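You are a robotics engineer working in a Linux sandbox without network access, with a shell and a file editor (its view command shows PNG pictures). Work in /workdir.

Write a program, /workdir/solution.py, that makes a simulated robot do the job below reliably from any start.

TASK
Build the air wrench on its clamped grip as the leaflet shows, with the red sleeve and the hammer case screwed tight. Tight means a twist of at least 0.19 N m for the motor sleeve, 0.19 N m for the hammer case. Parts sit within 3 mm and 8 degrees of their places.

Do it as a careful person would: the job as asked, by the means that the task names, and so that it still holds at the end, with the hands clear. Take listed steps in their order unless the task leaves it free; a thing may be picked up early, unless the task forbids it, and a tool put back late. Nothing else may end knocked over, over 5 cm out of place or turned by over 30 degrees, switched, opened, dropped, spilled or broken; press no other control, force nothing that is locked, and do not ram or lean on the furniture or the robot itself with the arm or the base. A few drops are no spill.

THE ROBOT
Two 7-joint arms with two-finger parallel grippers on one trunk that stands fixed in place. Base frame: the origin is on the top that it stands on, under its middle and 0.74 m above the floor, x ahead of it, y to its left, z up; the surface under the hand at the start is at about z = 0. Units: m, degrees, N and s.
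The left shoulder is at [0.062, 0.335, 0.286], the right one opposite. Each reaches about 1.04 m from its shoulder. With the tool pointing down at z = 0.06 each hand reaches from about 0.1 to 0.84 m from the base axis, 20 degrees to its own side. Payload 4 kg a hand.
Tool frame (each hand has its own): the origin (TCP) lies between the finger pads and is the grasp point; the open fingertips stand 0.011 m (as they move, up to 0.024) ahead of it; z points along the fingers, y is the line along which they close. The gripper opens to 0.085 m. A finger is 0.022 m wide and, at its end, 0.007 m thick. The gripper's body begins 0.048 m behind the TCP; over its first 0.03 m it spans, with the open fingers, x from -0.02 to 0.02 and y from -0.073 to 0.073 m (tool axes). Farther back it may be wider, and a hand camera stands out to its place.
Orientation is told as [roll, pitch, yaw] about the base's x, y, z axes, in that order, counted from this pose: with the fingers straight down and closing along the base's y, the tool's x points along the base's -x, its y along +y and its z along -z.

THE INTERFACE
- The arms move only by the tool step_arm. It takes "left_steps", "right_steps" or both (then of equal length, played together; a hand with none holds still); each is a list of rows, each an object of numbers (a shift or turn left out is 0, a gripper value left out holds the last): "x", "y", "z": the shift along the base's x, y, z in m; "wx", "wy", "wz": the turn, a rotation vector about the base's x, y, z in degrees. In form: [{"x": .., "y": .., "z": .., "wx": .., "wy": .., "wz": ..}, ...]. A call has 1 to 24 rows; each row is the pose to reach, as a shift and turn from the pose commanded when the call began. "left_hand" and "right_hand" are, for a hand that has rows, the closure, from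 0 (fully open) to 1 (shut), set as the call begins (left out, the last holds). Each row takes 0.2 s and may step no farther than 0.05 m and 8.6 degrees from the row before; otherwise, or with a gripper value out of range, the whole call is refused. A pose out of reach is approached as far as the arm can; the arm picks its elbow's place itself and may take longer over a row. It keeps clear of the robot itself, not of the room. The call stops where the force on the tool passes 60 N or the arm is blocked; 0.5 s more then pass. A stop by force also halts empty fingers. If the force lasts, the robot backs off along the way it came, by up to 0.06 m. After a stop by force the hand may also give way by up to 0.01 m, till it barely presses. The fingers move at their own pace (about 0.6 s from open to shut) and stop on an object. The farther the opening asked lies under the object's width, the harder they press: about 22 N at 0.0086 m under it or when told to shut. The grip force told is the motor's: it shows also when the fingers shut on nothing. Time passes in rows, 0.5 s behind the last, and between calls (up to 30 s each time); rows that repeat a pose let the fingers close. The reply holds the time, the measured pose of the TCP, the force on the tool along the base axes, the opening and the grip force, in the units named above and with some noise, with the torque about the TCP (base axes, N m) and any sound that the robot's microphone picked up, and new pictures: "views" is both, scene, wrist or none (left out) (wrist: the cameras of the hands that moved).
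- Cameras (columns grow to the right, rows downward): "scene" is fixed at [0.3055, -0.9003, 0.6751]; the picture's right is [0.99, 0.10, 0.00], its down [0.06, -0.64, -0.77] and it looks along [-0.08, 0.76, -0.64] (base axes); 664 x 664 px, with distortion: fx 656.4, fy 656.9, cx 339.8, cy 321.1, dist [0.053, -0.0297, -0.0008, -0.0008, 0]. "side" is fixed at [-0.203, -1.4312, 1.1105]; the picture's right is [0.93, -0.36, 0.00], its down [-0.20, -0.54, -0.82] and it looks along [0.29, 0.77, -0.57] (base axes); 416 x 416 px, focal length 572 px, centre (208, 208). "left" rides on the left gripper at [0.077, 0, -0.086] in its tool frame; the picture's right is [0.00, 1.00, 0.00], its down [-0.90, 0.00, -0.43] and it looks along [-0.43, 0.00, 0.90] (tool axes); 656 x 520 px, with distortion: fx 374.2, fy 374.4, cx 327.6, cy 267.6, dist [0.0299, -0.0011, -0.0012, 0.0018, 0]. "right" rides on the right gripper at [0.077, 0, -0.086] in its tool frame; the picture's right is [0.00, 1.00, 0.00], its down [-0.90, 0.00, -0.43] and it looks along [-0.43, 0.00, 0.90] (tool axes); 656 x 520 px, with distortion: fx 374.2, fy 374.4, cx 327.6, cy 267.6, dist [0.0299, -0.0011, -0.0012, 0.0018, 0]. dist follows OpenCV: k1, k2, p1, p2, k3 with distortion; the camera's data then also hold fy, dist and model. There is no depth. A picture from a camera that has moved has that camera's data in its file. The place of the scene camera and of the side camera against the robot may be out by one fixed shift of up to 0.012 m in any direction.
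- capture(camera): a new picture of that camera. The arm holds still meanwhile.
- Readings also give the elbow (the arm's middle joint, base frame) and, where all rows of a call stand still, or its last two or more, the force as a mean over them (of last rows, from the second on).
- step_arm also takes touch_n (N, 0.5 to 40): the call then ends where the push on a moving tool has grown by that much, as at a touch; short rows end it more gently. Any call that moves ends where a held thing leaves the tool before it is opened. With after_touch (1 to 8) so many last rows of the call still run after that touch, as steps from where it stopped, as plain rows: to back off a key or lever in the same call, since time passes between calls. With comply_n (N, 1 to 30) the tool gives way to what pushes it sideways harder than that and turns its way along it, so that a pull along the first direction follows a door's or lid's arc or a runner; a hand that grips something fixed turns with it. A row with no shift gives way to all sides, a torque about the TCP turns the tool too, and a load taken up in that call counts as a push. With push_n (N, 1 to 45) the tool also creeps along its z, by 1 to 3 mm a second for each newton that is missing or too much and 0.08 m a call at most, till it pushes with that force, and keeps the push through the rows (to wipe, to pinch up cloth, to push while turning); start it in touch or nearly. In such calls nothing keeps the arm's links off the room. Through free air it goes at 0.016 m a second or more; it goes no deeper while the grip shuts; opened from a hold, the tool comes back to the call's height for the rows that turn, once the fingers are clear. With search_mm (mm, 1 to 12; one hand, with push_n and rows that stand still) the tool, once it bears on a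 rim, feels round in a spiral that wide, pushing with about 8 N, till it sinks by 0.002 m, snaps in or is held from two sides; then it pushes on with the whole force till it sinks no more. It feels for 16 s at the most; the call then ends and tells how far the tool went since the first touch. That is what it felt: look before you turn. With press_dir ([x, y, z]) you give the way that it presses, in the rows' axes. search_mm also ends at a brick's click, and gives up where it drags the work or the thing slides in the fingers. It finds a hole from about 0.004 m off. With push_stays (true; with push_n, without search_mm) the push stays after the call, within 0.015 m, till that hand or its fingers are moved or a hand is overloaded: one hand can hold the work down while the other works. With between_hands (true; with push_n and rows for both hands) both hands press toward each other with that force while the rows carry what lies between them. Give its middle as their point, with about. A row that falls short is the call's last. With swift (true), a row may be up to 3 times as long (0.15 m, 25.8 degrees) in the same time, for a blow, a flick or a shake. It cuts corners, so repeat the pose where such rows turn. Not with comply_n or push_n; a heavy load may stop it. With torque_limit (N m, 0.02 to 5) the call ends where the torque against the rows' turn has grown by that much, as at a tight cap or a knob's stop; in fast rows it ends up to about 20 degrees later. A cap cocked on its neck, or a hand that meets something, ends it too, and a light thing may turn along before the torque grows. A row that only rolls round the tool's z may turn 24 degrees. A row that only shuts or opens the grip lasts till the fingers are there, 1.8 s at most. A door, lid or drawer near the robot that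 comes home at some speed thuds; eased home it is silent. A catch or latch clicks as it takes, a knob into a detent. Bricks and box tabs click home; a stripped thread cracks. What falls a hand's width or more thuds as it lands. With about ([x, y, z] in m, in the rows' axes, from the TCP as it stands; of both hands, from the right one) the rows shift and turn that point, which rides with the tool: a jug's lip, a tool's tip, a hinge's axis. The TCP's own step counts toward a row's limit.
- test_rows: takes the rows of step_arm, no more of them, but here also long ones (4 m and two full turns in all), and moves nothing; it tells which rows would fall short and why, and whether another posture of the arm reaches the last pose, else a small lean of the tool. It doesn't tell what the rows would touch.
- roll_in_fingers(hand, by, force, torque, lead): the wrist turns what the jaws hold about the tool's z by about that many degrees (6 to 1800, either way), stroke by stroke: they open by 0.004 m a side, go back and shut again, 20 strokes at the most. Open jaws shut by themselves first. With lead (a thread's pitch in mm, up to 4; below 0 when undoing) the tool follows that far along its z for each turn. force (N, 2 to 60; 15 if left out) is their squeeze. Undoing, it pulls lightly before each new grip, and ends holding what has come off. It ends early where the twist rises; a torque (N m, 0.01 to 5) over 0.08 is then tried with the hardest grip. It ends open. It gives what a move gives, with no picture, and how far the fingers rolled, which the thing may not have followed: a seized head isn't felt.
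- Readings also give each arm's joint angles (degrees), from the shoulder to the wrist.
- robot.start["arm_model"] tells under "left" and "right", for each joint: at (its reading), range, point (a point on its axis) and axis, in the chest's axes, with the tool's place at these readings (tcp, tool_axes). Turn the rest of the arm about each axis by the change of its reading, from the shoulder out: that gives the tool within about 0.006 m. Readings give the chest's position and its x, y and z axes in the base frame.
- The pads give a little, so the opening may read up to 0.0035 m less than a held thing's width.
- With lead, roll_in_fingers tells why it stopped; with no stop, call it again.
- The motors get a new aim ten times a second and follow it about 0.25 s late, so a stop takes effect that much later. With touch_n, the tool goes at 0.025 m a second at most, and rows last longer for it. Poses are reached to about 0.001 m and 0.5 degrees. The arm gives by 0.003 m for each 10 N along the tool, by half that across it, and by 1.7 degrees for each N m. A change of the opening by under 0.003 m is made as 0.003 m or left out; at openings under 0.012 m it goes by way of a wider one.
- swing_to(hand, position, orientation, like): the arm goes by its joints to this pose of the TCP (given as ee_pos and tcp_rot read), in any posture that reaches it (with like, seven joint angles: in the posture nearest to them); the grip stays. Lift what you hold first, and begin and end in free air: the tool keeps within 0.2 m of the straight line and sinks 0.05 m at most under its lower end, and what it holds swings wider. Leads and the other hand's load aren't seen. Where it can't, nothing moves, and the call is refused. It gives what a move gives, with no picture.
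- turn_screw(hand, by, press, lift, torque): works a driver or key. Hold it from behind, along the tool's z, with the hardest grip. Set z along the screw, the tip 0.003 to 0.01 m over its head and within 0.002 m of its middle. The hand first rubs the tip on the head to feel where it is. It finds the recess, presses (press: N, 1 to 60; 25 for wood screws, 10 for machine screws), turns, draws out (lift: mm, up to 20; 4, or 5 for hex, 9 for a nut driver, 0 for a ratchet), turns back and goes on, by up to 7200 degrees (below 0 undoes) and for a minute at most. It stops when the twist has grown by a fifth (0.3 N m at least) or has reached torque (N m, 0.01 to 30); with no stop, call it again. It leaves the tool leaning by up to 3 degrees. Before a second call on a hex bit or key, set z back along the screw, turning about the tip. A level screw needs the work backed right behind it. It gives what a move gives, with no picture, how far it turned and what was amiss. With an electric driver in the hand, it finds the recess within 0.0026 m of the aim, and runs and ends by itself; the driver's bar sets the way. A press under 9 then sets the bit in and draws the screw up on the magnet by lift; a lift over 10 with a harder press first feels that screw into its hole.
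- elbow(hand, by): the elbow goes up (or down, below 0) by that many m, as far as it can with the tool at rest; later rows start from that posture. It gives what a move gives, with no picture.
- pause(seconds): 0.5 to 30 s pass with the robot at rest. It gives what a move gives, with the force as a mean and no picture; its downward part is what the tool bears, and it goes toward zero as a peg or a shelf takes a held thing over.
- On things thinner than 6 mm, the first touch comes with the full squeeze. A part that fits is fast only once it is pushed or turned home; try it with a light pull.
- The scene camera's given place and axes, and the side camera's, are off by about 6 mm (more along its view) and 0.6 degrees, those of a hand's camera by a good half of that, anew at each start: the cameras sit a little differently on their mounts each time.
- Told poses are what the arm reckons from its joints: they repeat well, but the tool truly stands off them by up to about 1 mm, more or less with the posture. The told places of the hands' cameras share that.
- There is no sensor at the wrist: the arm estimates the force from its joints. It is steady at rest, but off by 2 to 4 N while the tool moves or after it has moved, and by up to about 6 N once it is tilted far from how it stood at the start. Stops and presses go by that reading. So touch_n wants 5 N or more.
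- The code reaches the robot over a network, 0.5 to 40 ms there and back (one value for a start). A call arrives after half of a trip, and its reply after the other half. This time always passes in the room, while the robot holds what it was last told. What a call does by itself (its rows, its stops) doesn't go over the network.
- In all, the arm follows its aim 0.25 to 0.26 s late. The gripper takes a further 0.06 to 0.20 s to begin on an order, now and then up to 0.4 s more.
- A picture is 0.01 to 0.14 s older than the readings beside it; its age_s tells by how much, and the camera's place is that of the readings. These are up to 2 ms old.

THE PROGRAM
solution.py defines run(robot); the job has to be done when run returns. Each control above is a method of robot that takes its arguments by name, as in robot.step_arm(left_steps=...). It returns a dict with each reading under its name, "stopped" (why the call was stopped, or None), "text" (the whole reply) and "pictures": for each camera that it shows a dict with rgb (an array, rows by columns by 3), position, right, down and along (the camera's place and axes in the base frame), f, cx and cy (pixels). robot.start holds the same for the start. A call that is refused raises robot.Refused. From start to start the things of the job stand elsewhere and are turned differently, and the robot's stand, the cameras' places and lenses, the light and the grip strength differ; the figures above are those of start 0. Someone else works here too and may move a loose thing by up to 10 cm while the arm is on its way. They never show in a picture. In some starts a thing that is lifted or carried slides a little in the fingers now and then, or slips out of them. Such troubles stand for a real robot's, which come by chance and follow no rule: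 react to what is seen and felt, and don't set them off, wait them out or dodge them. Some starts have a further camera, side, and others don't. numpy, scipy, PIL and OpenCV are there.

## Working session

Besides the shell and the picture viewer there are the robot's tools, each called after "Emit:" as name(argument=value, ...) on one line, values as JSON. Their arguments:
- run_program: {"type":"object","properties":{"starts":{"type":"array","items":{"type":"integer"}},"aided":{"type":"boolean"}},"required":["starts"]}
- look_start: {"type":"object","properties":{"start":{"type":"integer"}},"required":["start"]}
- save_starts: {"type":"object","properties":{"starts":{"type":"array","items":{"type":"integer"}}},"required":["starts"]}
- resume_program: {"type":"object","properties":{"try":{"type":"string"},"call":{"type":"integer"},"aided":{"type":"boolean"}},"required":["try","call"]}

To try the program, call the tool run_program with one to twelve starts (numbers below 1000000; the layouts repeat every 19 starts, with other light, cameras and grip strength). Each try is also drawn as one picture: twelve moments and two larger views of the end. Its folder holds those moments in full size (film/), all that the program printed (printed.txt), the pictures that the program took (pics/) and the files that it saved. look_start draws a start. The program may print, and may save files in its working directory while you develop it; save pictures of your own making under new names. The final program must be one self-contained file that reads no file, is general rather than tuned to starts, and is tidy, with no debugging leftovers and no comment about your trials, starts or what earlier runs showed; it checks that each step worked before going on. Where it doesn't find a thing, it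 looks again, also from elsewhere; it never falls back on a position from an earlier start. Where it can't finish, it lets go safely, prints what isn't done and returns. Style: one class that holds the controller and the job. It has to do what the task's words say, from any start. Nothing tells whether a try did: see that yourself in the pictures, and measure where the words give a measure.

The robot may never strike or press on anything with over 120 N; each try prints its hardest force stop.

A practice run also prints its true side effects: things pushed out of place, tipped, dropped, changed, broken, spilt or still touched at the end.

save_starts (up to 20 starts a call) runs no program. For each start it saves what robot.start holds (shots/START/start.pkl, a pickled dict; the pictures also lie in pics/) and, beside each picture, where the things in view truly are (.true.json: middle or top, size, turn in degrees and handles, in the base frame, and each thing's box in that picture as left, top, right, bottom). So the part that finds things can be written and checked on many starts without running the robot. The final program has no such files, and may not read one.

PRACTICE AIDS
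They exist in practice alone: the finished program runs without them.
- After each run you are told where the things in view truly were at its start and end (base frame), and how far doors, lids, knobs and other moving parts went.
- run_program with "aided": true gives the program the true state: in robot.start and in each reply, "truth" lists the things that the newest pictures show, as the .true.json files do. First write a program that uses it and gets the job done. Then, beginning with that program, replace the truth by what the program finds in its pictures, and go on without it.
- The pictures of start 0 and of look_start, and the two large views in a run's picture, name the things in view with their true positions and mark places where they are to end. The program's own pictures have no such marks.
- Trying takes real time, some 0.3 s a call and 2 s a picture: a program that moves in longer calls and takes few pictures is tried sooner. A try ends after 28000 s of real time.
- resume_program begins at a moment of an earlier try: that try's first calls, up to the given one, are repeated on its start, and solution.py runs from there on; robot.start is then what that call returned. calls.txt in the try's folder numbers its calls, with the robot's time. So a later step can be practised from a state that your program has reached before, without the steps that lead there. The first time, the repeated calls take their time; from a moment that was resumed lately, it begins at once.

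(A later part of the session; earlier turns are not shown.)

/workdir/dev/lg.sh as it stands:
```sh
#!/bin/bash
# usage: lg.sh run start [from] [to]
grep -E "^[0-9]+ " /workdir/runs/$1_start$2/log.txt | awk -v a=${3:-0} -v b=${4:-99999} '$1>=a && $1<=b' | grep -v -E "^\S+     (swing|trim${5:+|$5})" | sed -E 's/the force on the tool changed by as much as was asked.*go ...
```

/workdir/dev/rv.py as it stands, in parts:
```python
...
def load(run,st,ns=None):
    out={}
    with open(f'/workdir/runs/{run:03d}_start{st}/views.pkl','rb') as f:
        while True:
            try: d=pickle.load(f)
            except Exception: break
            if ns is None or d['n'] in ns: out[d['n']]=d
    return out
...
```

Emit:
run_program(starts=[4013,4014,4015,4016,4017,4018,4019,4020,4025,4027,4030,4031], aided=true)

```text
start 4013: the program ran to its end; ended at 1595 s after 839 calls; force stops 0; side effects: none; picture: runs/024_start4013/film.png
truly, at the start (base frame, m): sealed bearing middle [0.263, 0.014, 0.005], turned -15.0 degrees; sealed bearing middle [0.341, 0.02, 0.005], turned 128.0 degrees; bronze end plate middle [0.415, 0.009, 0.006], turned -142.0 degrees; vane rotor middle [0.254, -0.473, 0.041], turned 76.0 degrees; motor cylinder middle [0.258, 0.088, 0.02], turned 30.0 degrees; vane middle [0.34, 0.266, 0.023], turned 9.0 degrees; vane middle [0.346, 0.231, 0.023], turned 9.0 degrees; vane middle [0.351, 0.197, 0.023], turned 9.0 degrees; vane middle [0.357, 0.162, 0.023], turned 9.0 degrees; vane middle [0.362, 0.127, 0.023], turned 9.0 degrees; vane middle [0.368, 0.093, 0.023], turned 9.0 degrees; alloy end plate middle [0.001, 0.13, 0.006], turned 103.0 degrees; hammer cage middle [0.098, -0.052, 0.022], turned -15.0 degrees; cam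 bush middle [0.341, -0.334, 0.006], turned -78.0 degrees; hammer pin middle [0.295, -0.134, 0.015], turned -109.0 degrees; hammer pin middle [0.455, -0.054, 0.015], turned 123.0 degrees
truly, at the end (base frame, m): sealed bearing middle [0.253, -0.075, 0.105], turned -96.0 degrees; sealed bearing middle [0.253, -0.074, 0.043], turned 117.0 degrees; bronze end plate middle [0.253, -0.075, 0.048], turned 99.0 degrees; vane rotor middle [0.252, -0.075, 0.082], turned 158.0 degrees; motor cylinder middle [0.253, -0.075, 0.074], turned 99.0 degrees; alloy end plate middle [0.253, -0.075, 0.1], turned -81.0 degrees; hammer cage middle [0.253, -0.075, 0.132], turned -81.0 degrees; cam bush middle [0.253, -0.075, 0.13], turned -34.0 degrees; hammer pin middle [0.25, -0.059, 0.139], turned -70.0 degrees; hammer pin middle [0.255, -0.09, 0.139], turned 108.0 degrees; cam spring middle [0.252, -0.074, 0.145], turned 103.0 degrees; drive anvil middle [0.253, -0.075, 0.169], turned -83.0 degrees; motor sleeve middle [0.252, -0.075, 0.075], turned 45.0 degrees; hammer case middle [0.252, -0.075, 0.149], turned -60.0 degrees; green cell middle [0.351, -0.551, 0.025], turned -81.0 degrees; green cell middle [0.358, -0.593, 0.025], turned -81.0 degrees
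Trying again: the vane is not in the fingers
Trying again: the thread doesn't take the sleeve

start 4014: the program ran to its end; ended at 1286 s after 707 calls; force stops 0; side effects: none; picture: runs/024_start4014/film.png
truly, at the start (base frame, m): sealed bearing middle [0.044, 0.231, 0.005], turned 110.0 degrees; sealed bearing middle [0.224, -0.127, 0.005], turned -127.0 degrees; bronze end plate middle [0.415, 0.305, 0.006], turned 43.0 degrees; vane rotor middle [0.361, -0.071, 0.041], turned -12.0 degrees; motor cylinder middle [0.094, 0.156, 0.02], turned 142.0 degrees; vane middle [0.29, 0.316, 0.023], turned 9.0 degrees; vane middle [0.296, 0.281, 0.023], turned 9.0 degrees; vane middle [0.301, 0.247, 0.023], turned 9.0 degrees; vane middle [0.307, 0.212, 0.023], turned 9.0 degrees; vane middle [0.312, 0.177, 0.023], turned 9.0 degrees; vane middle [0.318, 0.143, 0.023], turned 9.0 degrees; alloy end plate middle [0.153, 0.04, 0.006], turned 74.0 degrees; hammer cage middle [0.21, 0.22, 0.022], turned -110.0 degrees; cam bush middle [0.182, -0.209, 0.006], turned 113.0 degrees; hammer pin middle [0.217, 0.029, 0.015], turned -61.0 degrees; hammer pin middle [0.431, -0.159, 0.015], turned -70.0 degrees
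truly, at the end (base frame, m): bronze end plate middle [0.203, -0.024, 0.048], turned -81.0 degrees; vane rotor middle [0.202, -0.024, 0.082], turned -15.0 degrees; alloy end plate middle [0.202, -0.025, 0.1], turned 99.0 degrees; hammer cage middle [0.203, -0.024, 0.132], turned -81.0 degrees; drive anvil middle [0.202, -0.024, 0.169], turned -80.0 degrees; motor sleeve middle [0.202, -0.025, 0.075], turned 39.0 degrees; hammer case middle [0.202, -0.025, 0.149], turned 53.0 degrees; green cell middle [0.308, -0.543, 0.025], turned -81.0 degrees; green cell middle [0.301, -0.501, 0.025], turned -81.0 degrees; green cell middle [0.361, -0.534, 0.025], turned -81.0 degrees; green cell middle [0.354, -0.493, 0.025], turned -81.0 degrees; green cell middle [0.314, -0.584, 0.025], turned -81.0 degrees; green cell middle [0.368, -0.576, 0.025], turned -81.0 degrees; green cell middle [0.321, -0.626, 0.025], turned -81.0 degrees; green cell middle [0.374, -0.617, 0.025], turned -81.0 degrees; green cell middle [0.327, -0.667, 0.025], turned -81.0 degrees
Trying again: the vane is not in the fingers
Trying again: the bearing is not in the fingers

start 4015: the program ran to its end; ended at 1457 s after 777 calls; force stops 0; side effects: none; picture: runs/024_start4015/film.png
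truly, at the start (base frame, m): sealed bearing middle [0.339, 0.2, 0.005], turned 79.0 degrees; sealed bearing middle [0.207, 0.018, 0.005], turned -35.0 degrees; bronze end plate middle [0.459, -0.171, 0.006], turned -10.0 degrees; vane rotor middle [0.37, -0.233, 0.041], turned -106.0 degrees; motor cylinder middle [0.35, 0.004, 0.02], turned -97.0 degrees; vane middle [0.39, 0.216, 0.023], turned 9.0 degrees; vane middle [0.396, 0.181, 0.023], turned 9.0 degrees; vane middle [0.401, 0.147, 0.023], turned 9.0 degrees; vane middle [0.407, 0.112, 0.023], turned 9.0 degrees; vane middle [0.412, 0.077, 0.023], turned 9.0 degrees; vane middle [0.418, 0.043, 0.023], turned 9.0 degrees; alloy end plate middle [0.19, 0.24, 0.006], turned 59.0 degrees; hammer cage middle [0.311, -0.33, 0.022], turned -57.0 degrees; cam bush middle [0.26, -0.552, 0.006], turned 112.0 degrees; hammer pin middle [0.424, -0.268, 0.015], turned -62.0 degrees; hammer pin middle [0.454, -0.119, 0.015], turned 73.0 degrees
truly, at the end (base frame, m): sealed bearing middle [0.303, -0.124, 0.105], turned 38.0 degrees; sealed bearing middle [0.303, -0.124, 0.043], turned -57.0 degrees; bronze end plate middle [0.303, -0.124, 0.048], turned -81.0 degrees; vane rotor middle [0.303, -0.125, 0.082], turned -142.0 degrees; motor cylinder middle [0.303, -0.124, 0.074], turned -81.0 degrees; alloy end plate middle [0.303, -0.125, 0.1], turned 99.0 degrees; cam bush middle [0.303, -0.125, 0.13], turned -163.0 degrees; cam spring middle [0.303, -0.125, 0.145], turned 106.0 degrees; drive anvil middle [0.303, -0.125, 0.169], turned -84.0 degrees; motor sleeve middle [0.302, -0.125, 0.075], turned -51.0 degrees; hammer case middle [0.302, -0.125, 0.149], turned 119.0 degrees; green cell middle [0.401, -0.601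, 0.025], turned -81.0 degrees; green cell middle [0.408, -0.643, 0.025], turned -81.0 degrees; green cell middle [0.454, -0.593, 0.025], turned -81.0 degrees; green cell middle [0.461, -0.634, 0.025], turned -81.0 degrees; green cell middle [0.414, -0.684, 0.025], turned -81.0 degrees
Trying again: the rotor is not in the fingers
Trying again: the rotor is not in the fingers
Trying again: the rotor is not in the fingers
Trying again: the vane is not in the fingers

start 4016: the program ran to its end; ended at 1163 s after 658 calls; force stops 0; side effects: none; picture: runs/024_start4016/film.png
truly, at the start (base frame, m): sealed bearing middle [0.363, -0.035, 0.005], turned 141.0 degrees; sealed bearing middle [0.363, 0.106, 0.005], turned -178.0 degrees; bronze end plate middle [0.237, 0.293, 0.006], turned 11.0 degrees; vane rotor middle [0.438, 0.096, 0.041], turned -136.0 degrees; motor cylinder middle [0.135, 0.149, 0.02], turned -95.0 degrees; vane middle [0.34, 0.366, 0.023], turned 9.0 degrees; vane middle [0.346, 0.331, 0.023], turned 9.0 degrees; vane middle [0.351, 0.297, 0.023], turned 9.0 degrees; vane middle [0.357, 0.262, 0.023], turned 9.0 degrees; vane middle [0.362, 0.227, 0.023], turned 9.0 degrees; vane middle [0.368, 0.193, 0.023], turned 9.0 degrees; alloy end plate middle [0.057, 0.223, 0.006], turned 81.0 degrees; hammer cage middle [0.263, 0.212, 0.022], turned -143.0 degrees; cam bush middle [0.381, -0.35, 0.006], turned 74.0 degrees; hammer pin middle [0.207, 0.022, 0.015], turned 14.0 degrees; hammer pin middle [0.182, -0.047, 0.015], turned -171.0 degrees
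truly, at the end (base frame, m): sealed bearing middle [0.252, 0.025, 0.043], turned 129.0 degrees; sealed bearing middle [0.252, 0.026, 0.105], turned -171.0 degrees; bronze end plate middle [0.252, 0.025, 0.048], turned 99.0 degrees; vane rotor middle [0.253, 0.025, 0.082], turned -140.0 degrees; motor cylinder middle [0.253, 0.026, 0.074], turned -81.0 degrees; alloy end plate middle [0.252, 0.026, 0.1], turned -81.0 degrees; hammer cage middle [0.253, 0.025, 0.132], turned -81.0 degrees; cam bush middle [0.252, 0.025, 0.13], turned -175.0 degrees; cam spring middle [0.252, 0.025, 0.145], turned 20.0 degrees; drive anvil middle [0.252, 0.025, 0.169], turned -81.0 degrees; motor sleeve middle [0.252, 0.025, 0.075], turned 20.0 degrees; hammer case middle [0.252, 0.025, 0.149], turned 60.0 degrees; green cell middle [0.364, -0.534, 0.025], turned -81.0 degrees; green cell middle [0.358, -0.493, 0.025], turned -81.0 degrees; green cell middle [0.371, -0.576, 0.025], turned -81.0 degrees; green cell middle [0.351, -0.451, 0.025], turned -81.0 degrees

start 4017: the program ran to its end; ended at 1176 s after 660 calls; force stops 0; side effects: none; picture: runs/024_start4017/film.png
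truly, at the start (base frame, m): sealed bearing middle [0.302, 0.36, 0.005], turned -139.0 degrees; sealed bearing middle [0.276, 0.085, 0.005], turned 19.0 degrees; bronze end plate middle [0.182, 0.116, 0.006], turned -10.0 degrees; vane rotor middle [0.555, -0.385, 0.041], turned -146.0 degrees; motor cylinder middle [0.088, 0.087, 0.02], turned -36.0 degrees; vane middle [0.34, 0.316, 0.023], turned 9.0 degrees; vane middle [0.346, 0.281, 0.023], turned 9.0 degrees; vane middle [0.351, 0.247, 0.023], turned 9.0 degrees; vane middle [0.357, 0.212, 0.023], turned 9.0 degrees; vane middle [0.362, 0.177, 0.023], turned 9.0 degrees; vane middle [0.368, 0.143, 0.023], turned 9.0 degrees; alloy end plate middle [0.231, 0.276, 0.006], turned -5.0 degrees; hammer cage middle [0.438, -0.021, 0.022], turned -60.0 degrees; cam bush middle [0.47, -0.099, 0.006], turned 169.0 degrees; hammer pin middle [0.347, -0.348, 0.015], turned -98.0 degrees; hammer pin middle [0.316, -0.092, 0.015], turned 73.0 degrees
truly, at the end (base frame, m): sealed bearing middle [0.252, -0.025, 0.105], turned -180.0 degrees; sealed bearing middle [0.252, -0.025, 0.043], turned 64.0 degrees; bronze end plate middle [0.252, -0.025, 0.048], turned 99.0 degrees; vane rotor middle [0.252, -0.025, 0.082], turned -81.0 degrees; motor cylinder middle [0.252, -0.025, 0.074], turned -81.0 degrees; vane middle [0.26, -0.036, 0.074], turned -54.0 degrees; vane middle [0.247, -0.038, 0.074], turned -110.0 degrees; vane middle [0.238, -0.027, 0.074], turned 10.0 degrees; vane middle [0.243, -0.014, 0.074], turned 129.0 degrees; vane middle [0.257, -0.012, 0.074], turned 70.0 degrees; vane middle [0.266, -0.023, 0.074], turned 9.0 degrees; alloy end plate middle [0.252, -0.025, 0.1], turned 99.0 degrees; hammer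 cage middle [0.252, -0.024, 0.132], turned -82.0 degrees; cam bush middle [0.253, -0.025, 0.13], turned 177.0 degrees; hammer pin middle [0.25, -0.009, 0.139], turned -42.0 degrees; hammer pin middle [0.255, -0.04, 0.139], turned 64.0 degrees
Trying again: the bearing has moved
Trying again: the bearing is not where it was
Trying again: the anvil has moved

start 4018: the program ran to its end; ended at 1484 s after 799 calls; force stops 0; side effects: none; picture: runs/024_start4018/film.png
truly, at the start (base frame, m): sealed bearing middle [0.431, 0.049, 0.005], turned -27.0 degrees; sealed bearing middle [0.4, 0.363, 0.005], turned -68.0 degrees; bronze end plate middle [0.166, 0.37, 0.006], turned 65.0 degrees; vane rotor middle [0.129, -0.23, 0.041], turned -72.0 degrees; motor cylinder middle [0.272, 0.191, 0.02], turned -127.0 degrees; vane middle [0.34, 0.366, 0.023], turned 9.0 degrees; vane middle [0.346, 0.331, 0.023], turned 9.0 degrees; vane middle [0.351, 0.297, 0.023], turned 9.0 degrees; vane middle [0.357, 0.262, 0.023], turned 9.0 degrees; vane middle [0.362, 0.227, 0.023], turned 9.0 degrees; vane middle [0.368, 0.193, 0.023], turned 9.0 degrees; alloy end plate middle [0.184, 0.143, 0.006], turned -15.0 degrees; hammer cage middle [0.565, -0.184, 0.022], turned 152.0 degrees; cam bush middle [0.197, 0.041, 0.006], turned -142.0 degrees; hammer pin middle [0.396, -0.012, 0.015], turned 17.0 degrees; hammer pin middle [0.482, -0.172, 0.015], turned 62.0 degrees
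truly, at the end (base frame, m): sealed bearing middle [0.252, 0.025, 0.043], turned -77.0 degrees; sealed bearing middle [0.253, 0.025, 0.105], turned -139.0 degrees; vane rotor middle [0.252, 0.025, 0.082], turned -77.0 degrees; motor cylinder middle [0.252, 0.025, 0.074], turned -81.0 degrees; vane middle [0.262, 0.015, 0.074], turned -50.0 degrees; vane middle [0.237, 0.021, 0.074], turned 12.0 degrees; vane middle [0.243, 0.035, 0.074], turned 131.0 degrees; vane middle [0.257, 0.038, 0.074], turned 72.0 degrees; vane middle [0.266, 0.028, 0.074], turned 13.0 degrees; alloy end plate middle [0.253, 0.025, 0.1], turned 99.0 degrees; hammer cage middle [0.253, 0.025, 0.132], turned -81.0 degrees; cam bush middle [0.252, 0.025, 0.13], turned 96.0 degrees; hammer pin middle [0.25, 0.041, 0.139], turned 116.0 degrees; cam spring middle [0.252, 0.025, 0.145], turned 83.0 degrees; drive anvil middle [0.252, 0.025, 0.169], turned -81.0 degrees; motor sleeve middle [0.252, 0.025, 0.075], turned 124.0 degrees
Trying again: the alloy plate is not in the fingers
Trying again: the thread doesn't take the sleeve

start 4019: the program ran to its end; ended at 1273 s after 714 calls; force stops 0; side effects: none; picture: runs/024_start4019/film.png
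truly, at the start (base frame, m): sealed bearing middle [0.313, -0.037, 0.005], turned -123.0 degrees; sealed bearing middle [0.083, 0.169, 0.005], turned 150.0 degrees; bronze end plate middle [0.454, 0.403, 0.006], turned 141.0 degrees; vane rotor middle [0.294, -0.23, 0.041], turned -88.0 degrees; motor cylinder middle [0.435, 0.258, 0.02], turned 50.0 degrees; vane middle [0.34, 0.366, 0.023], turned 9.0 degrees; vane middle [0.346, 0.331, 0.023], turned 9.0 degrees; vane middle [0.351, 0.297, 0.023], turned 9.0 degrees; vane middle [0.357, 0.262, 0.023], turned 9.0 degrees; vane middle [0.362, 0.227, 0.023], turned 9.0 degrees; vane middle [0.368, 0.193, 0.023], turned 9.0 degrees; alloy end plate middle [0.172, 0.295, 0.006], turned -80.0 degrees; hammer cage middle [0.361, -0.257, 0.022], turned 88.0 degrees; cam bush middle [0.158, -0.092, 0.006], turned 130.0 degrees; hammer pin middle [0.295, -0.35, 0.015], turned 4.0 degrees; hammer pin middle [0.319, -0.125, 0.015], turned 128.0 degrees
truly, at the end (base frame, m): sealed bearing middle [0.253, 0.025, 0.043], turned 167.0 degrees; bronze end plate middle [0.253, 0.025, 0.048], turned 99.0 degrees; vane rotor middle [0.253, 0.026, 0.082], turned -82.0 degrees; motor cylinder middle [0.253, 0.025, 0.074], turned -81.0 degrees; alloy end plate middle [0.253, 0.026, 0.1], turned -81.0 degrees; hammer cage middle [0.253, 0.026, 0.132], turned 99.0 degrees; cam bush middle [0.252, 0.026, 0.13], turned 160.0 degrees; drive anvil middle [0.252, 0.026, 0.169], turned -81.0 degrees; motor sleeve middle [0.252, 0.025, 0.075], turned -29.0 degrees; hammer case middle [0.252, 0.025, 0.149], turned 16.0 degrees; green cell middle [0.364, -0.534, 0.025], turned -81.0 degrees; green cell middle [0.358, -0.493, 0.025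], turned -81.0 degrees; green cell middle [0.371, -0.576, 0.025], turned -81.0 degrees; green cell middle [0.351, -0.451, 0.025], turned -81.0 degrees; green cell middle [0.418, -0.526, 0.025], turned -81.0 degrees; green cell middle [0.411, -0.484, 0.025], turned -81.0 degrees
Trying again: the bearing is not where it was

start 4020: the program ran to its end; ended at 1232 s after 682 calls; force stops 0; side effects: none; picture: runs/024_start4020/film.png
truly, at the start (base frame, m): sealed bearing middle [0.429, 0.087, 0.005], turned 21.0 degrees; sealed bearing middle [0.428, 0.2, 0.005], turned 173.0 degrees; bronze end plate middle [0.248, 0.247, 0.006], turned 146.0 degrees; vane rotor middle [0.388, -0.014, 0.041], turned -67.0 degrees; motor cylinder middle [0.164, 0.264, 0.02], turned -164.0 degrees; vane middle [0.34, 0.366, 0.023], turned 9.0 degrees; vane middle [0.346, 0.331, 0.023], turned 9.0 degrees; vane middle [0.351, 0.297, 0.023], turned 9.0 degrees; vane middle [0.357, 0.262, 0.023], turned 9.0 degrees; vane middle [0.362, 0.227, 0.023], turned 9.0 degrees; vane middle [0.368, 0.193, 0.023], turned 9.0 degrees; alloy end plate middle [0.139, 0.016, 0.006], turned -161.0 degrees; hammer cage middle [0.274, 0.158, 0.022], turned 9.0 degrees; cam bush middle [0.352, 0.099, 0.006], turned -163.0 degrees; hammer pin middle [0.313, -0.023, 0.015], turned -106.0 degrees; hammer pin middle [0.285, -0.147, 0.015], turned -49.0 degrees
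truly, at the end (base frame, m): sealed bearing middle [0.252, 0.026, 0.043], turned 122.0 degrees; bronze end plate middle [0.253, 0.026, 0.048], turned -82.0 degrees; vane rotor middle [0.253, 0.025, 0.082], turned -22.0 degrees; motor cylinder middle [0.253, 0.025, 0.074], turned -80.0 degrees; vane middle [0.247, 0.012, 0.074], turned -112.0 degrees; vane middle [0.238, 0.023, 0.074], turned -172.0 degrees; vane middle [0.244, 0.037, 0.074], turned -52.0 degrees; vane middle [0.258, 0.038, 0.074], turned 66.0 degrees; vane middle [0.266, 0.027, 0.074], turned 7.0 degrees; alloy end plate middle [0.253, 0.025, 0.1], turned -81.0 degrees; hammer cage middle [0.252, 0.025, 0.132], turned -81.0 degrees; hammer pin middle [0.25, 0.041, 0.139], turned -88.0 degrees; hammer pin middle [0.254, 0.01, 0.139], turned -50.0 degrees; cam spring middle [0.252, 0.025, 0.145], turned -104.0 degrees; drive anvil middle [0.253, 0.025, 0.169], turned -81.0 degrees; motor sleeve middle [0.252, 0.025, 0.075], turned 70.0 degrees
Trying again: the vane is not in the fingers
Trying again: the vane is not in the fingers
Trying again: the anvil has moved

start 4025: the program ran to its end; ended at 2049 s after 752 calls; force stops 0; side effects: none; picture: runs/024_start4025/film.png
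truly, at the start (base frame, m): sealed bearing middle [0.475, 0.048, 0.005], turned -113.0 degrees; sealed bearing middle [0.222, -0.139, 0.005], turned -91.0 degrees; bronze end plate middle [0.449, -0.035, 0.006], turned 31.0 degrees; vane rotor middle [0.264, -0.416, 0.041], turned -169.0 degrees; motor cylinder middle [0.178, 0.2, 0.02], turned 27.0 degrees; vane middle [0.39, 0.216, 0.023], turned 9.0 degrees; vane middle [0.396, 0.181, 0.023], turned 9.0 degrees; vane middle [0.401, 0.147, 0.023], turned 9.0 degrees; vane middle [0.407, 0.112, 0.023], turned 9.0 degrees; vane middle [0.412, 0.077, 0.023], turned 9.0 degrees; vane middle [0.418, 0.043, 0.023], turned 9.0 degrees; alloy end plate middle [0.309, 0.25, 0.006], turned -137.0 degrees; hammer cage middle [0.305, -0.215, 0.022], turned -62.0 degrees; cam bush middle [0.232, -0.07, 0.006], turned 118.0 degrees; hammer pin middle [0.465, -0.49, 0.015], turned -106.0 degrees; hammer pin middle [0.348, -0.282, 0.015], turned -158.0 degrees
truly, at the end (base frame, m): sealed bearing middle [0.302, -0.125, 0.043], turned 145.0 degrees; sealed bearing middle [0.302, -0.125, 0.105], turned -122.0 degrees; bronze end plate middle [0.302, -0.125, 0.048], turned 99.0 degrees; vane rotor middle [0.302, -0.125, 0.082], turned -144.0 degrees; motor cylinder middle [0.303, -0.125, 0.074], turned 99.0 degrees; vane middle [0.317, -0.124, 0.074], turned 6.0 degrees; alloy end plate middle [0.302, -0.125, 0.1], turned 99.0 degrees; hammer cage middle [0.302, -0.124, 0.132], turned -81.0 degrees; cam bush middle [0.302, -0.125, 0.13], turned 140.0 degrees; hammer pin middle [0.305, -0.14, 0.139], turned -35.0 degrees; drive anvil middle [0.302, -0.125, 0.169], turned -80.0 degrees; motor sleeve middle [0.302, -0.125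, 0.075], turned -9.0 degrees; hammer case middle [0.521, -0.797, 0.028], turned 14.0 degrees; green cell middle [0.401, -0.601, 0.025], turned -81.0 degrees; green cell middle [0.408, -0.643, 0.025], turned -81.0 degrees; green cell middle [0.454, -0.593, 0.025], turned -81.0 degrees
Trying again: the vane is not in the fingers
Trying again: the case is not in the fingers
Gave up: the case is nowhere to be seen. Not built in: case.

start 4027: the program ran to its end; ended at 1291 s after 714 calls; force stops 0; side effects: none; picture: runs/024_start4027/film.png
truly, at the start (base frame, m): sealed bearing middle [0.078, -0.009, 0.005], turned -109.0 degrees; sealed bearing middle [0.39, -0.245, 0.005], turned -3.0 degrees; bronze end plate middle [0.459, -0.039, 0.006], turned 68.0 degrees; vane rotor middle [0.291, -0.53, 0.041], turned -87.0 degrees; motor cylinder middle [0.297, 0.058, 0.02], turned 30.0 degrees; vane middle [0.39, 0.216, 0.023], turned 9.0 degrees; vane middle [0.396, 0.181, 0.023], turned 9.0 degrees; vane middle [0.401, 0.147, 0.023], turned 9.0 degrees; vane middle [0.407, 0.112, 0.023], turned 9.0 degrees; vane middle [0.412, 0.077, 0.023], turned 9.0 degrees; vane middle [0.418, 0.043, 0.023], turned 9.0 degrees; alloy end plate middle [0.208, 0.211, 0.006], turned 178.0 degrees; hammer cage middle [0.139, 0.039, 0.022], turned -167.0 degrees; cam bush middle [0.635, -0.291, 0.006], turned 178.0 degrees; hammer pin middle [0.373, -0.384, 0.015], turned 176.0 degrees; hammer pin middle [0.268, -0.444, 0.015], turned 90.0 degrees
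truly, at the end (base frame, m): sealed bearing middle [0.302, -0.125, 0.043], turned -44.0 degrees; bronze end plate middle [0.302, -0.124, 0.048], turned 99.0 degrees; vane rotor middle [0.302, -0.125, 0.082], turned -25.0 degrees; motor cylinder middle [0.303, -0.125, 0.074], turned 98.0 degrees; vane middle [0.296, -0.136, 0.074], turned -114.0 degrees; vane middle [0.315, -0.124, 0.074], turned 5.0 degrees; alloy end plate middle [0.302, -0.124, 0.1], turned -81.0 degrees; hammer cage middle [0.302, -0.125, 0.132], turned 98.0 degrees; cam bush middle [0.303, -0.125, 0.13], turned -91.0 degrees; hammer pin middle [0.304, -0.14, 0.139], turned -129.0 degrees; hammer pin middle [0.3, -0.109, 0.139], turned 154.0 degrees; cam spring middle [0.302, -0.125, 0.145], turned 136.0 degrees; drive anvil middle [0.302, -0.125, 0.169], turned -172.0 degrees; motor sleeve middle [0.302, -0.125, 0.075], turned -3.0 degrees; hammer case middle [0.302, -0.125, 0.149], turned 110.0 degrees; green cell middle [0.401, -0.601, 0.025], turned -81.0 degrees
Trying again: the anvil stood out of line

start 4030: the program ran to its end; ended at 1510 s after 620 calls; force stops 0; side effects: none; picture: runs/024_start4030/film.png
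truly, at the start (base frame, m): sealed bearing middle [0.311, 0.18, 0.005], turned -35.0 degrees; sealed bearing middle [0.024, 0.177, 0.005], turned 124.0 degrees; bronze end plate middle [0.431, 0.019, 0.006], turned 3.0 degrees; vane rotor middle [0.431, 0.128, 0.041], turned 20.0 degrees; motor cylinder middle [0.204, 0.284, 0.02], turned -114.0 degrees; vane middle [0.34, 0.366, 0.023], turned 9.0 degrees; vane middle [0.346, 0.331, 0.023], turned 9.0 degrees; vane middle [0.351, 0.297, 0.023], turned 9.0 degrees; vane middle [0.357, 0.262, 0.023], turned 9.0 degrees; vane middle [0.362, 0.227, 0.023], turned 9.0 degrees; vane middle [0.368, 0.193, 0.023], turned 9.0 degrees; alloy end plate middle [0.251, -0.156, 0.006], turned -23.0 degrees; hammer cage middle [0.312, -0.064, 0.022], turned 128.0 degrees; cam bush middle [0.299, 0.122, 0.006], turned 48.0 degrees; hammer pin middle [0.338, -0.199, 0.015], turned 107.0 degrees; hammer pin middle [0.376, -0.159, 0.015], turned 46.0 degrees
truly, at the end (base frame, m): sealed bearing middle [0.252, 0.025, 0.043], turned 1.0 degrees; sealed bearing middle [0.252, 0.025, 0.105], turned -147.0 degrees; bronze end plate middle [0.252, 0.025, 0.048], turned 99.0 degrees; vane rotor middle [0.252, 0.025, 0.082], turned 45.0 degrees; motor cylinder middle [0.252, 0.025, 0.074], turned -81.0 degrees; alloy end plate middle [0.252, 0.025, 0.1], turned -81.0 degrees; hammer cage middle [0.312, -0.064, 0.022], turned 128.0 degrees; cam bush middle [0.299, 0.122, 0.006], turned 48.0 degrees; hammer pin middle [0.338, -0.199, 0.015], turned 107.0 degrees; cam spring middle [0.38, -0.361, 0.009], turned 152.0 degrees; drive anvil middle [0.488, -0.231, 0.012], turned -153.0 degrees; motor sleeve middle [0.252, 0.025, 0.076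], turned 177.0 degrees; hammer case middle [0.267, -0.257, 0.028], turned -90.0 degrees; green cell middle [0.358, -0.493, 0.025], turned -81.0 degrees; green cell middle [0.364, -0.534, 0.025], turned -81.0 degrees; green cell middle [0.351, -0.451, 0.025], turned -81.0 degrees
Trying again: the vane is not in the fingers
Trying again: the sleeve is not in the fingers
Gave up: the sleeve is nowhere to be seen. Not built in: sleeve, cage, pin, pin, bush, spring, anvil, case.

start 4031: the program ran to its end; ended at 1436 s after 759 calls; force stops 0; side effects: none; picture: runs/024_start4031/film.png
truly, at the start (base frame, m): sealed bearing middle [0.274, 0.325, 0.005], turned 93.0 degrees; sealed bearing middle [0.273, 0.165, 0.005], turned -88.0 degrees; bronze end plate middle [0.3, -0.04, 0.006], turned 91.0 degrees; vane rotor middle [0.376, -0.084, 0.041], turned 150.0 degrees; motor cylinder middle [0.439, 0.279, 0.02], turned -21.0 degrees; vane middle [0.34, 0.366, 0.023], turned 9.0 degrees; vane middle [0.346, 0.331, 0.023], turned 9.0 degrees; vane middle [0.351, 0.297, 0.023], turned 9.0 degrees; vane middle [0.357, 0.262, 0.023], turned 9.0 degrees; vane middle [0.362, 0.227, 0.023], turned 9.0 degrees; vane middle [0.368, 0.193, 0.023], turned 9.0 degrees; alloy end plate middle [0.481, 0.373, 0.006], turned -170.0 degrees; hammer cage middle [0.136, -0.026, 0.022], turned -28.0 degrees; cam bush middle [0.437, 0.2, 0.006], turned -138.0 degrees; hammer pin middle [0.505, -0.279, 0.015], turned 40.0 degrees; hammer pin middle [0.326, -0.33, 0.015], turned -9.0 degrees
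truly, at the end (base frame, m): sealed bearing middle [0.253, 0.026, 0.105], turned 114.0 degrees; sealed bearing middle [0.252, 0.026, 0.043], turned -60.0 degrees; bronze end plate middle [0.252, 0.025, 0.048], turned 99.0 degrees; vane rotor middle [0.253, 0.026, 0.082], turned -180.0 degrees; motor cylinder middle [0.253, 0.026, 0.074], turned -81.0 degrees; alloy end plate middle [0.253, 0.026, 0.1], turned 99.0 degrees; hammer cage middle [0.253, 0.025, 0.132], turned 99.0 degrees; cam bush middle [0.253, 0.025, 0.13], turned -117.0 degrees; hammer pin middle [0.255, 0.011, 0.139], turned 96.0 degrees; hammer pin middle [0.25, 0.04, 0.139], turned -153.0 degrees; cam spring middle [0.253, 0.026, 0.145], turned 173.0 degrees; drive anvil middle [0.253, 0.026, 0.169], turned -79.0 degrees; motor sleeve middle [0.252, 0.025, 0.075], turned 41.0 degrees; hammer case middle [0.252, 0.025, 0.149], turned -21.0 degrees; green cell middle [0.364, -0.534, 0.025], turned -81.0 degrees; green cell middle [0.358, -0.493, 0.025], turned -81.0 degrees
Trying again: the vane is not in the fingers
Trying again: the cage is not in the fingers
Trying again: the pin is not in the fingers
```

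```bash
cd /workdir/dev; ./lg.sh 024 4027 | grep -v "    look" | tail -50 | cut -c1-200
```

```text
988 PICK case 94.20 [303.2 -272.8 27.7] left 54.70 [270.0 -90.0] 7.57 67.70 [260.0 40.0 27.7]
999   seen case 0.35 [0.6 0.5] [0.0 -0.0 0.2]
999   wider case 0.35 [0.6 0.5] [0.0 -0.0 0.2]
999   wider case 0.35 [0.6 0.5] [0.0 -0.0 0.2]
1003   at [0.4 0.3 -0.2] False False
1005   shut 54.80 [0.0 -0.3 0.1] [-0.4 -0.5 1.3]
1017   held 0.29 1
1021   down True [0.2 -0.4 -0.1] [-4.1 0.5 2.4]
1024 PICK case 94.20 [260.0 40.0 27.7] left 54.70 [90.0 50.0] 11.69 67.70 [240.0 -280.0 40.0]
1034   seen case 0.36 [-1.3 3.8] [0.0 -0.0 -0.8]
1038   at [0.0 0.1 -0.1] False False
1039   shut 54.30 [-0.3 -0.1 -0.2] [-2.3 0.3 -1.4]
1052   held 0.35 1
1057   down True [-0.3 -0.2 0.8] [0.1 -2.7 4.2]
1060 PICK case 0.00 [240.0 -280.0 40.0] left 54.70 [90.0 0.0] 0.01 67.70 None
1068   seen case 0.39 [-0.1 0.3] 
1072   at [-0.0 -0.1 -0.3] False False
1073   shut 54.30 [-0.2 -0.1 -0.3] [0.3 1.7 0.9]
1080   sight 0.69 [-0.5 0.2] 
1080   held 0.33 1
1089   in False 111.42 want 111.50 [-0.2 0.1] [-0.1 2.6 6.3]
1102   screw 164.40 None 96.00 []
1102   T [-0.2 0.2 163.6] [-0.1 0.1 23.0] rotor [ 302 -125   82] y-25 t0 | cage [ 302 -125  132] y99 t0
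1114   screw 164.70 None 96.00 []
1114   T [-0.7 -0.2 163.9] [0.3 0.1 22.9] rotor [ 302 -125   82] y-25 t0 | cage [ 302 -125  132] y99 t0
1125   screw 163.10 None 96.00 []
1125   T [-0.4 0.5 162.3] [-0.1 0.1 22.9] rotor [ 302 -125   82] y-25 t0 | cage [ 302 -125  132] y99 t0
1137   screw 163.50 None 96.00 []
1137   T [-0.2 -0.1 162.7] [0.1 -0.1 23.0] rotor [ 302 -125   82] y-25 t0 | cage [ 302 -125  132] y99 t0
1147   screw 163.00 None 96.00 []
1147   T [-0.5 -0.2 162.2] [-0.1 -0.0 22.6] rotor [ 302 -125   82] y-25 t0 | cage [ 302 -125  132] y99 t0
1160   screw 162.20 None 96.00 []
1160   T [-0.6 -0.1 161.4] [0.0 -0.1 23.3] rotor [ 302 -125   82] y-25 t0 | cage [ 302 -125  132] y99 t0
1171   screw 162.30 None 96.00 []
1171   T [-0.3 -0.3 161.5] [0.3 0.1 22.6] rotor [ 302 -125   82] y-25 t0 | cage [ 302 -125  132] y99 t0
1182   screw 161.40 None 96.00 []
1182   T [0.0 -0.2 160.6] [0.0 -0.2 23.1] rotor [ 302 -125   82] y-25 t0 | cage [ 302 -125  132] y99 t0
1193   screw 162.00 None 96.00 []
1193   T [-0.6 -0.1 161.2] [0.0 0.0 23.0] rotor [ 302 -125   82] y-25 t0 | cage [ 302 -125  132] y99 t0
1206   screw 160.90 None 96.00 []
1206   T [-0.1 -0.0 160.1] [0.2 0.0 23.1] rotor [ 302 -125   82] y-25 t0 | cage [ 302 -125  132] y98 t0
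1219   screw 163.40 None 96.00 []
1219   T [0.2 -0.6 162.6] [-0.1 -0.1 22.6] rotor [ 302 -125   82] y-25 t0 | cage [ 302 -125  132] y98 t0
1235   screw 161.10 the twist at the wrist rose to the torque asked for 27.00 []
1235   T [0.0 -0.8 160.3] [0.0 0.3 114.9] rotor [ 302 -125   82] y-25 t0 | cage [ 302 -125  132] y98 t0
1253 SQUARE left 6 0.37 0.36 [0.0 -0.4]
1264   shut 12.80 [0.4 1.8 2.0]
1264   turned [-20.0 20.0 7.0] [0.9 1.9 1.9]
1268 MISHAP the anvil stood out of line
1286 SQUARE left 2 0.36 0.36 [-0.4 -0.8]
```

```bash
cd /workdir/dev && ./lg.sh 024 4025 | awk '/PICK case/{f=1} f' | cut -c1-200 | head -60; echo ======; ./lg.sh 024 4030 | awk '/PICK sleeve/{f=1} f' | cut -c1-200 | head -40
```

```text
907 PICK case 94.20 [632.4 -403.6 27.7] right 55.00 [90.0 120.0] 12.36 68.00 [260.0 40.0 27.7]
920     look 113
920   seen case 0.48 [-0.2 0.1] [-0.0 0.0 -0.1]
924   at [-0.5 0.7 -0.7] False False
926   shut 54.80 [-0.1 0.2 0.4] [-2.3 -0.2 1.8]
927   DETOUR
929 STOP right the held thing left the tool; the commanded pose is now the [-0.5 -0.0 -13.9] [637.6 -412.6 207.6] 
929 LOST case 0.00 [631.6 -403.5 193.4]
929 MISHAP the case is not in the fingers
932 SEEK ['case'] [631.6 -403.5]
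940     look 114
946     look 115
955     look 116
955 SEEK ['case'] [650.0 -430.0]
991     look 117
996     look 118
1006     look 119
1006 SEEK ['case'] [650.0 -260.0]
1043     look 120
1051     look 121
1066     look 122
1066 SEEK ['case'] [480.0 -430.0]
1104     look 123
1110     look 124
1119     look 125
1119 SEEK ['case'] [650.0 -600.0]
1145     look 126
1151     look 127
1163     look 128
1163 SEEK ['case'] [480.0 -260.0]
1193     look 129
1199     look 130
1208     look 131
1208 SEEK ['case'] [480.0 -600.0]
1243     look 132
1248     look 133
1258     look 134
1258 SEEK ['case'] [310.0 -430.0]
1278     look 135
1284     look 136
1294     look 137
1294 SEEK ['case'] [480.0 -90.0]
1310     look 138
1315     look 139
1325     look 140
1325 SEEK ['case'] [310.0 -260.0]
1360     look 141
1366     look 142
1375     look 143
1375 SEEK ['case'] [310.0 -600.0]
1403     look 144
1408     look 145
1418     look 146
1418 SEEK ['case'] [310.0 -90.0]
1431     look 147
1440     look 148
1448     look 149
1448 SEEK ['case'] [650.0 80.0]
1487     look 150
1497     look 151
======
604 PICK sleeve 90.00 [130.7 -205.2 29.4] left 60.00 [280.0 -45.0] 11.16 73.00 [480.0 360.0 40.4]
617     look 73
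617   seen sleeve 0.55 [-0.7 -0.4] [-0.0 -0.0 -0.3]
620   at [-0.2 0.3 0.3] False False
622   shut 60.00 [0.3 -0.1 0.4] [0.8 1.1 0.4]
637     look 74
637   held 0.55 1
642   down True [0.1 0.5 0.1] [0.4 -0.7 -0.4]
645 PICK sleeve 0.00 [480.0 360.0 40.4] left 60.00 [160.0 0.0] 0.02 73.00 None
650     look 75
650   seen sleeve 0.36 [0.5 1.0] 
653   at [-0.2 0.4 -0.7] False False
654   shut 60.00 [-0.2 0.5 0.6] [-0.5 -0.5 2.2]
662     look 76
662   sight 0.73 [-0.3 -0.3] 
662   held 0.37 1
672   in False 34.88 want 37.00 [-0.2] [-1.2 1.3 2.7]
681   screw 104.40 None 96.00 []
681     look 77
681   T [-0.8 0.5 103.8] [0.1 -0.2 22.9] rotor [252  25  82] y45 t0 | cage [312 -64  22] y128 t0
694   screw 103.90 None 96.00 []
694     look 78
694   T [-1.2 0.4 103.3] [-0.2 -0.2 23.0] rotor [252  25  82] y45 t0 | cage [312 -64  22] y128 t0
706   screw 103.40 None 96.00 []
706     look 79
706   T [-0.6 0.4 102.8] [-0.1 -0.1 23.1] rotor [252  25  82] y45 t0 | cage [312 -64  22] y128 t0
718   screw 103.40 None 96.00 []
718     look 80
718   T [-0.9 0.5 102.8] [-0.2 -0.0 22.8] rotor [252  25  82] y45 t0 | cage [312 -64  22] y128 t0
731   screw 103.10 None 96.00 []
731     look 81
731   T [0.2 0.8 102.5] [0.1 -0.1 22.9] rotor [252  25  82] y45 t0 | cage [312 -64  22] y128 t0
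742   screw 101.20 None 96.00 []
742     look 82
742   T [-0.7 0.6 100.6] [-0.3 0.0 23.2] rotor [252  25  82] y45 t0 | cage [312 -64  22] y128 t0
755   screw 103.00 None 96.00 []
755     look 83
755   T [-0.5 -0.1 102.4] [0.2 0.2 23.1] rotor [252  25  82] y45 t0 | cage [312 -64  22] y128 t0
766   screw 101.80 None 96.00 []
766     look 84
```

```bash
cd /workdir/dev && ./lg.sh 024 4030 | awk '/PICK sleeve 0.00/{f=1} f' | grep -v "  T \[" | cut -c1-200 | sed -n 24,50p; ./lg.sh 024 4027 | awk '/PICK anvil/{f=1} f' | cut -c1-200 | head -40; cat rv.py | head -30
```

```text
766   screw 101.80 None 96.00 []
766     look 84
777   screw 101.60 None 96.00 []
777     look 85
789   screw 100.40 None 96.00 []
789     look 86
796 STOP left the held thing left the tool; the commanded pose is now the [-0.3 0.2 -34.5] [252.0 23.9 166.7] 
796 LOST sleeve 33.90 [252.1 24.0 137.4]
796 MISHAP the sleeve is not in the fingers
798 SEEK ['sleeve'] [252.1 24.0]
804     look 87
810     look 88
819     look 89
819 SEEK ['sleeve'] [310.0 80.0]
837     look 90
842     look 91
852     look 92
852 SEEK ['sleeve'] [140.0 80.0]
872     look 93
877     look 94
887     look 95
887 SEEK ['sleeve'] [310.0 -90.0]
901     look 96
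906     look 97
916     look 98
916 SEEK ['sleeve'] [140.0 -90.0]
937     look 99
932 PICK anvil 96.39 [511.5 -506.2 12.2] right 20.00 [270.0 -40.0] 10.94 33.00 None
941     look 110
941   seen anvil 0.34 [-1.5 -1.0] [1.0 -1.4 -0.4]
941   wider anvil 0.34 [-1.6 -1.0] [0.9 -1.3 -0.4]
941   wider anvil 0.34 [-1.5 -1.0] [0.9 -1.2 -0.4]
944   at [0.4 -0.3 -0.4] False False
946   shut 20.00 [0.2 0.4 -0.5] [0.3 -0.8 1.9]
951 REFUSED [14.0 3.1 4.2 121.2 -108.6 -51.0 69.2] [28.3 32.8 0.0 81.3 -11.6 104.2 -16.7]
951 REFUSED [14.0 3.1 4.2 121.2 -108.6 -51.0 69.2] [21.1 17.9 2.1 101.3 -60.1 26.6 26.3]
954 REFUSED [15.0 10.6 0.3 111.3 -83.5 -12.7 47.3] [21.1 17.9 2.1 101.3 -60.1 26.6 26.3]
963     look 111
963   sight 0.60 [-0.8 0.5] 
963   watch 5.96 0.11
970     look 112
976   sight 0.68 [-0.4 -1.3 -0.6] 
976   held 0.42 2
976   SLID 0.42 [0.8 -0.2 -0.5] [0.1 -0.6 4.3]
984   in True 125.34 want 125.50 [0.4 0.6] [1.4 -0.7 0.9]
987     look 113
988     look 114
988   check 0.35 0.00 else 0.16 8.00 colour True
988 PICK case 94.20 [303.2 -272.8 27.7] left 54.70 [270.0 -90.0] 7.57 67.70 [260.0 40.0 27.7]
999     look 115
999   seen case 0.35 [0.6 0.5] [0.0 -0.0 0.2]
999   wider case 0.35 [0.6 0.5] [0.0 -0.0 0.2]
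999   wider case 0.35 [0.6 0.5] [0.0 -0.0 0.2]
1003   at [0.4 0.3 -0.2] False False
1005   shut 54.80 [0.0 -0.3 0.1] [-0.4 -0.5 1.3]
1017     look 116
1017   held 0.29 1
1021   down True [0.2 -0.4 -0.1] [-4.1 0.5 2.4]
1024 PICK case 94.20 [260.0 40.0 27.7] left 54.70 [90.0 50.0] 11.69 67.70 [240.0 -280.0 40.0]
1034     look 117
1034   seen case 0.36 [-1.3 3.8] [0.0 -0.0 -0.8]
1038   at [0.0 0.1 -0.1] False False
1039   shut 54.30 [-0.3 -0.1 -0.2] [-2.3 0.3 -1.4]
1052     look 118
1052   held 0.35 1
1057   down True [-0.3 -0.2 0.8] [0.1 -2.7 4.2]
1060 PICK case 0.00 [240.0 -280.0 40.0] left 54.70 [90.0 0.0] 0.01 67.70 None
from dimfit import *
KN={k.name:k for k in KINDS}
def load(run,st,ns=None):
    out={}
    with open(f'/workdir/runs/{run:03d}_start{st}/views.pkl','rb') as f:
        while True:
            try: d=pickle.load(f)
            except Exception: break
            if ns is None or d['n'] in ns: out[d['n']]=d
    return out
def view(d):
    b=mk(); b.mount=d['mount']; b.grip=d['grip']; b.bench=d['bench']; rgb=cv2.imdecode(d['jpg'],1)
    v=b.make_view(dict(rgb=rgb,f=d['focal'][0],fy=d['focal'][1],cx=d['centre'][0],cy=d['centre'][1],dist=d['dist']),d['hand'],d['tool'],d['width'],STAND); v.soft=rgb
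    return b,v
def part(d,name,near=None):
    c=[p for p in d['parts'] if p[0]==name]; return min(c,key=lambda p:norm(p[2][:3,3]-d['tool'][:3,3]))
if __name__=='__main__':
    run,st=int(sys.argv[1]),int(sys.argv[2]); ns=list(map(int,sys.argv[3:])); D=load(run,st,ns)
    grid([view(D[n])[1].soft for n in ns],n=3 if len(ns)!=4 else 2,s=1 if len(ns)<5 else .8)
def seen_views(run,st,name,key='seen'):
    L=open(f'/workdir/runs/{run:03d}_start{st}/log.txt').read().split('\n'); ns=[int(L[k-1].split()[-1]) for k,l in enumerate(L) if f'  {key} {name}' in l]
    return list(load(run,st,ns).values())
def bake(d):
    b,v=view(d); v.tool0=v.tool; v.tool=v.tool@d['mount'][d['hand']]@inv(N0); return v
```

```bash
cd /workdir/dev && python3 - <<'EOF'
import pickle,numpy as np
for st in (4027,):
    with open(f'/workdir/runs/024_start{st}/views.pkl','rb') as f:
        while True:
            try: d=pickle.load(f)
            except Exception: break
            if d['n']>92:
                print(d['n'],d['hand'],np.round(d['tool'][:3,3]*1e3),' | '.join('%s %s y%d t%d'%(t['name'].split()[-1],np.round(np.array(t['centre'])*1e3).astype(int),t['yaw'],t['tilt']) for t in d['truth'] or [] if t['name'].split()[-1] in('anvil','case','cage')))
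EOF
grep -h SQUARE ../runs/024*/log.txt
```

```text
93 right [ 304. -141.  220.] cage [ 302 -125  132] y99 t0
94 right [ 304. -141.  203.] cage [ 302 -125  132] y99 t0
95 right [ 277. -105.  203.] cage [ 302 -125  132] y99 t0
96 right [ 270. -445.   81.] cage [ 302 -125  132] y99 t0
97 right [322.  42.  77.] cage [ 302 -125  132] y99 t0
98 right [320.  40.  79.] cage [ 302 -125  132] y99 t0
99 right [ 300. -110.  220.] cage [ 302 -125  132] y99 t0
100 right [ 300. -111.  203.] cage [ 302 -125  132] y99 t0
101 right [272. -74. 203.] cage [ 302 -125  132] y99 t0
102 right [ 634. -292.   60.] cage [ 302 -125  132] y99 t0
103 right [ 302. -126.  208.] cage [ 302 -125  132] y99 t0
104 right [ 302. -125.  204.] cage [ 302 -125  132] y99 t0
105 right [274. -90. 203.] cage [ 302 -125  132] y99 t0
106 right [234.  16.  68.] cage [ 302 -125  132] y99 t0
107 right [ 302. -126.  212.] cage [ 302 -125  132] y99 t0
108 right [ 301. -126.  204.] cage [ 302 -125  132] y99 t0
109 right [273. -90. 204.] cage [ 302 -125  132] y99 t0
110 right [ 495. -486.   75.] cage [ 302 -125  132] y99 t0
111 right [ 318. -123.  244.] cage [ 302 -125  132] y99 t0
112 left [273. -16. 319.] cage [ 302 -125  132] y99 t0
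113 right [ 319. -123.  258.] cage [ 302 -125  132] y99 t0
114 right [313. -78. 258.] cage [ 302 -125  132] y99 t0
115 left [ 303. -267.  106.] cage [ 302 -125  132] y99 t0
116 left [265.  42.  73.] cage [ 302 -125  132] y99 t0
117 left [268.  43. 107.] cage [ 302 -125  132] y99 t0
118 left [ 236. -269.   83.] cage [ 302 -125  132] y99 t0
119 left [ 240. -279.  127.] cage [ 302 -125  132] y99 t0
120 left [ 302. -125.  290.] cage [ 302 -125  132] y99 t0
121 left [ 303. -125.  164.] cage [ 302 -125  132] y99 t0
122 left [ 302. -125.  165.] cage [ 302 -125  132] y99 t0
123 left [ 302. -124.  163.] cage [ 302 -125  132] y99 t0
124 left [ 303. -125.  164.] cage [ 302 -125  132] y99 t0
125 left [ 302. -125.  163.] cage [ 302 -125  132] y99 t0
126 left [ 302. -125.  162.] cage [ 302 -125  132] y99 t0
127 left [ 302. -125.  162.] cage [ 302 -125  132] y99 t0
128 left [ 303. -125.  161.] cage [ 302 -125  132] y99 t0
129 left [ 302. -125.  162.] cage [ 302 -125  132] y99 t0
130 left [ 303. -125.  161.] cage [ 302 -125  132] y98 t0
131 left [ 303. -125.  163.] cage [ 302 -125  132] y98 t0
132 left [ 303. -126.  161.] cage [ 302 -125  132] y98 t0
133 left [ 303. -125.  327.] cage [ 302 -125  132] y98 t0
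134 left [ 303. -124.  327.] cage [ 302 -125  132] y98 t0
135 left [ 303. -125.  328.] cage [ 302 -125  132] y98 t0
136 left [ 302. -125.  328.] cage [ 302 -125  132] y98 t0
137 left [ 303. -125.  327.] cage [ 302 -125  132] y98 t0
138 left [ 303. -125.  328.] cage [ 302 -125  132] y98 t0
1590 SQUARE right -2 0.40 0.39 [-0.4 -0.8 0.0]
1280 SQUARE left 4 0.39 0.38 [-0.4 0.4 0.0]
1452 SQUARE left 0 0.37 0.37 [0.8 0.4 0.0]
1157 SQUARE left 0 0.38 0.38 [-0.4 -0.4 0.0]
1171 SQUARE right -2 0.41 0.40 [0.4 -0.4 0.0]
1477 SQUARE right 0 0.41 0.41 [-0.4 0.0 0.0]
1267 SQUARE left 6 0.38 0.37 [0.0 0.4 0.0]
1227 SQUARE left 0 0.37 0.37 [0.0 0.0 0.0]
1253 SQUARE left 6 0.37 0.36 [0.0 -0.4 0.0]
1286 SQUARE left 2 0.36 0.36 [-0.4 -0.8 0.0]
1429 SQUARE right 4 0.38 0.37 [0.4 0.4 0.0]
```

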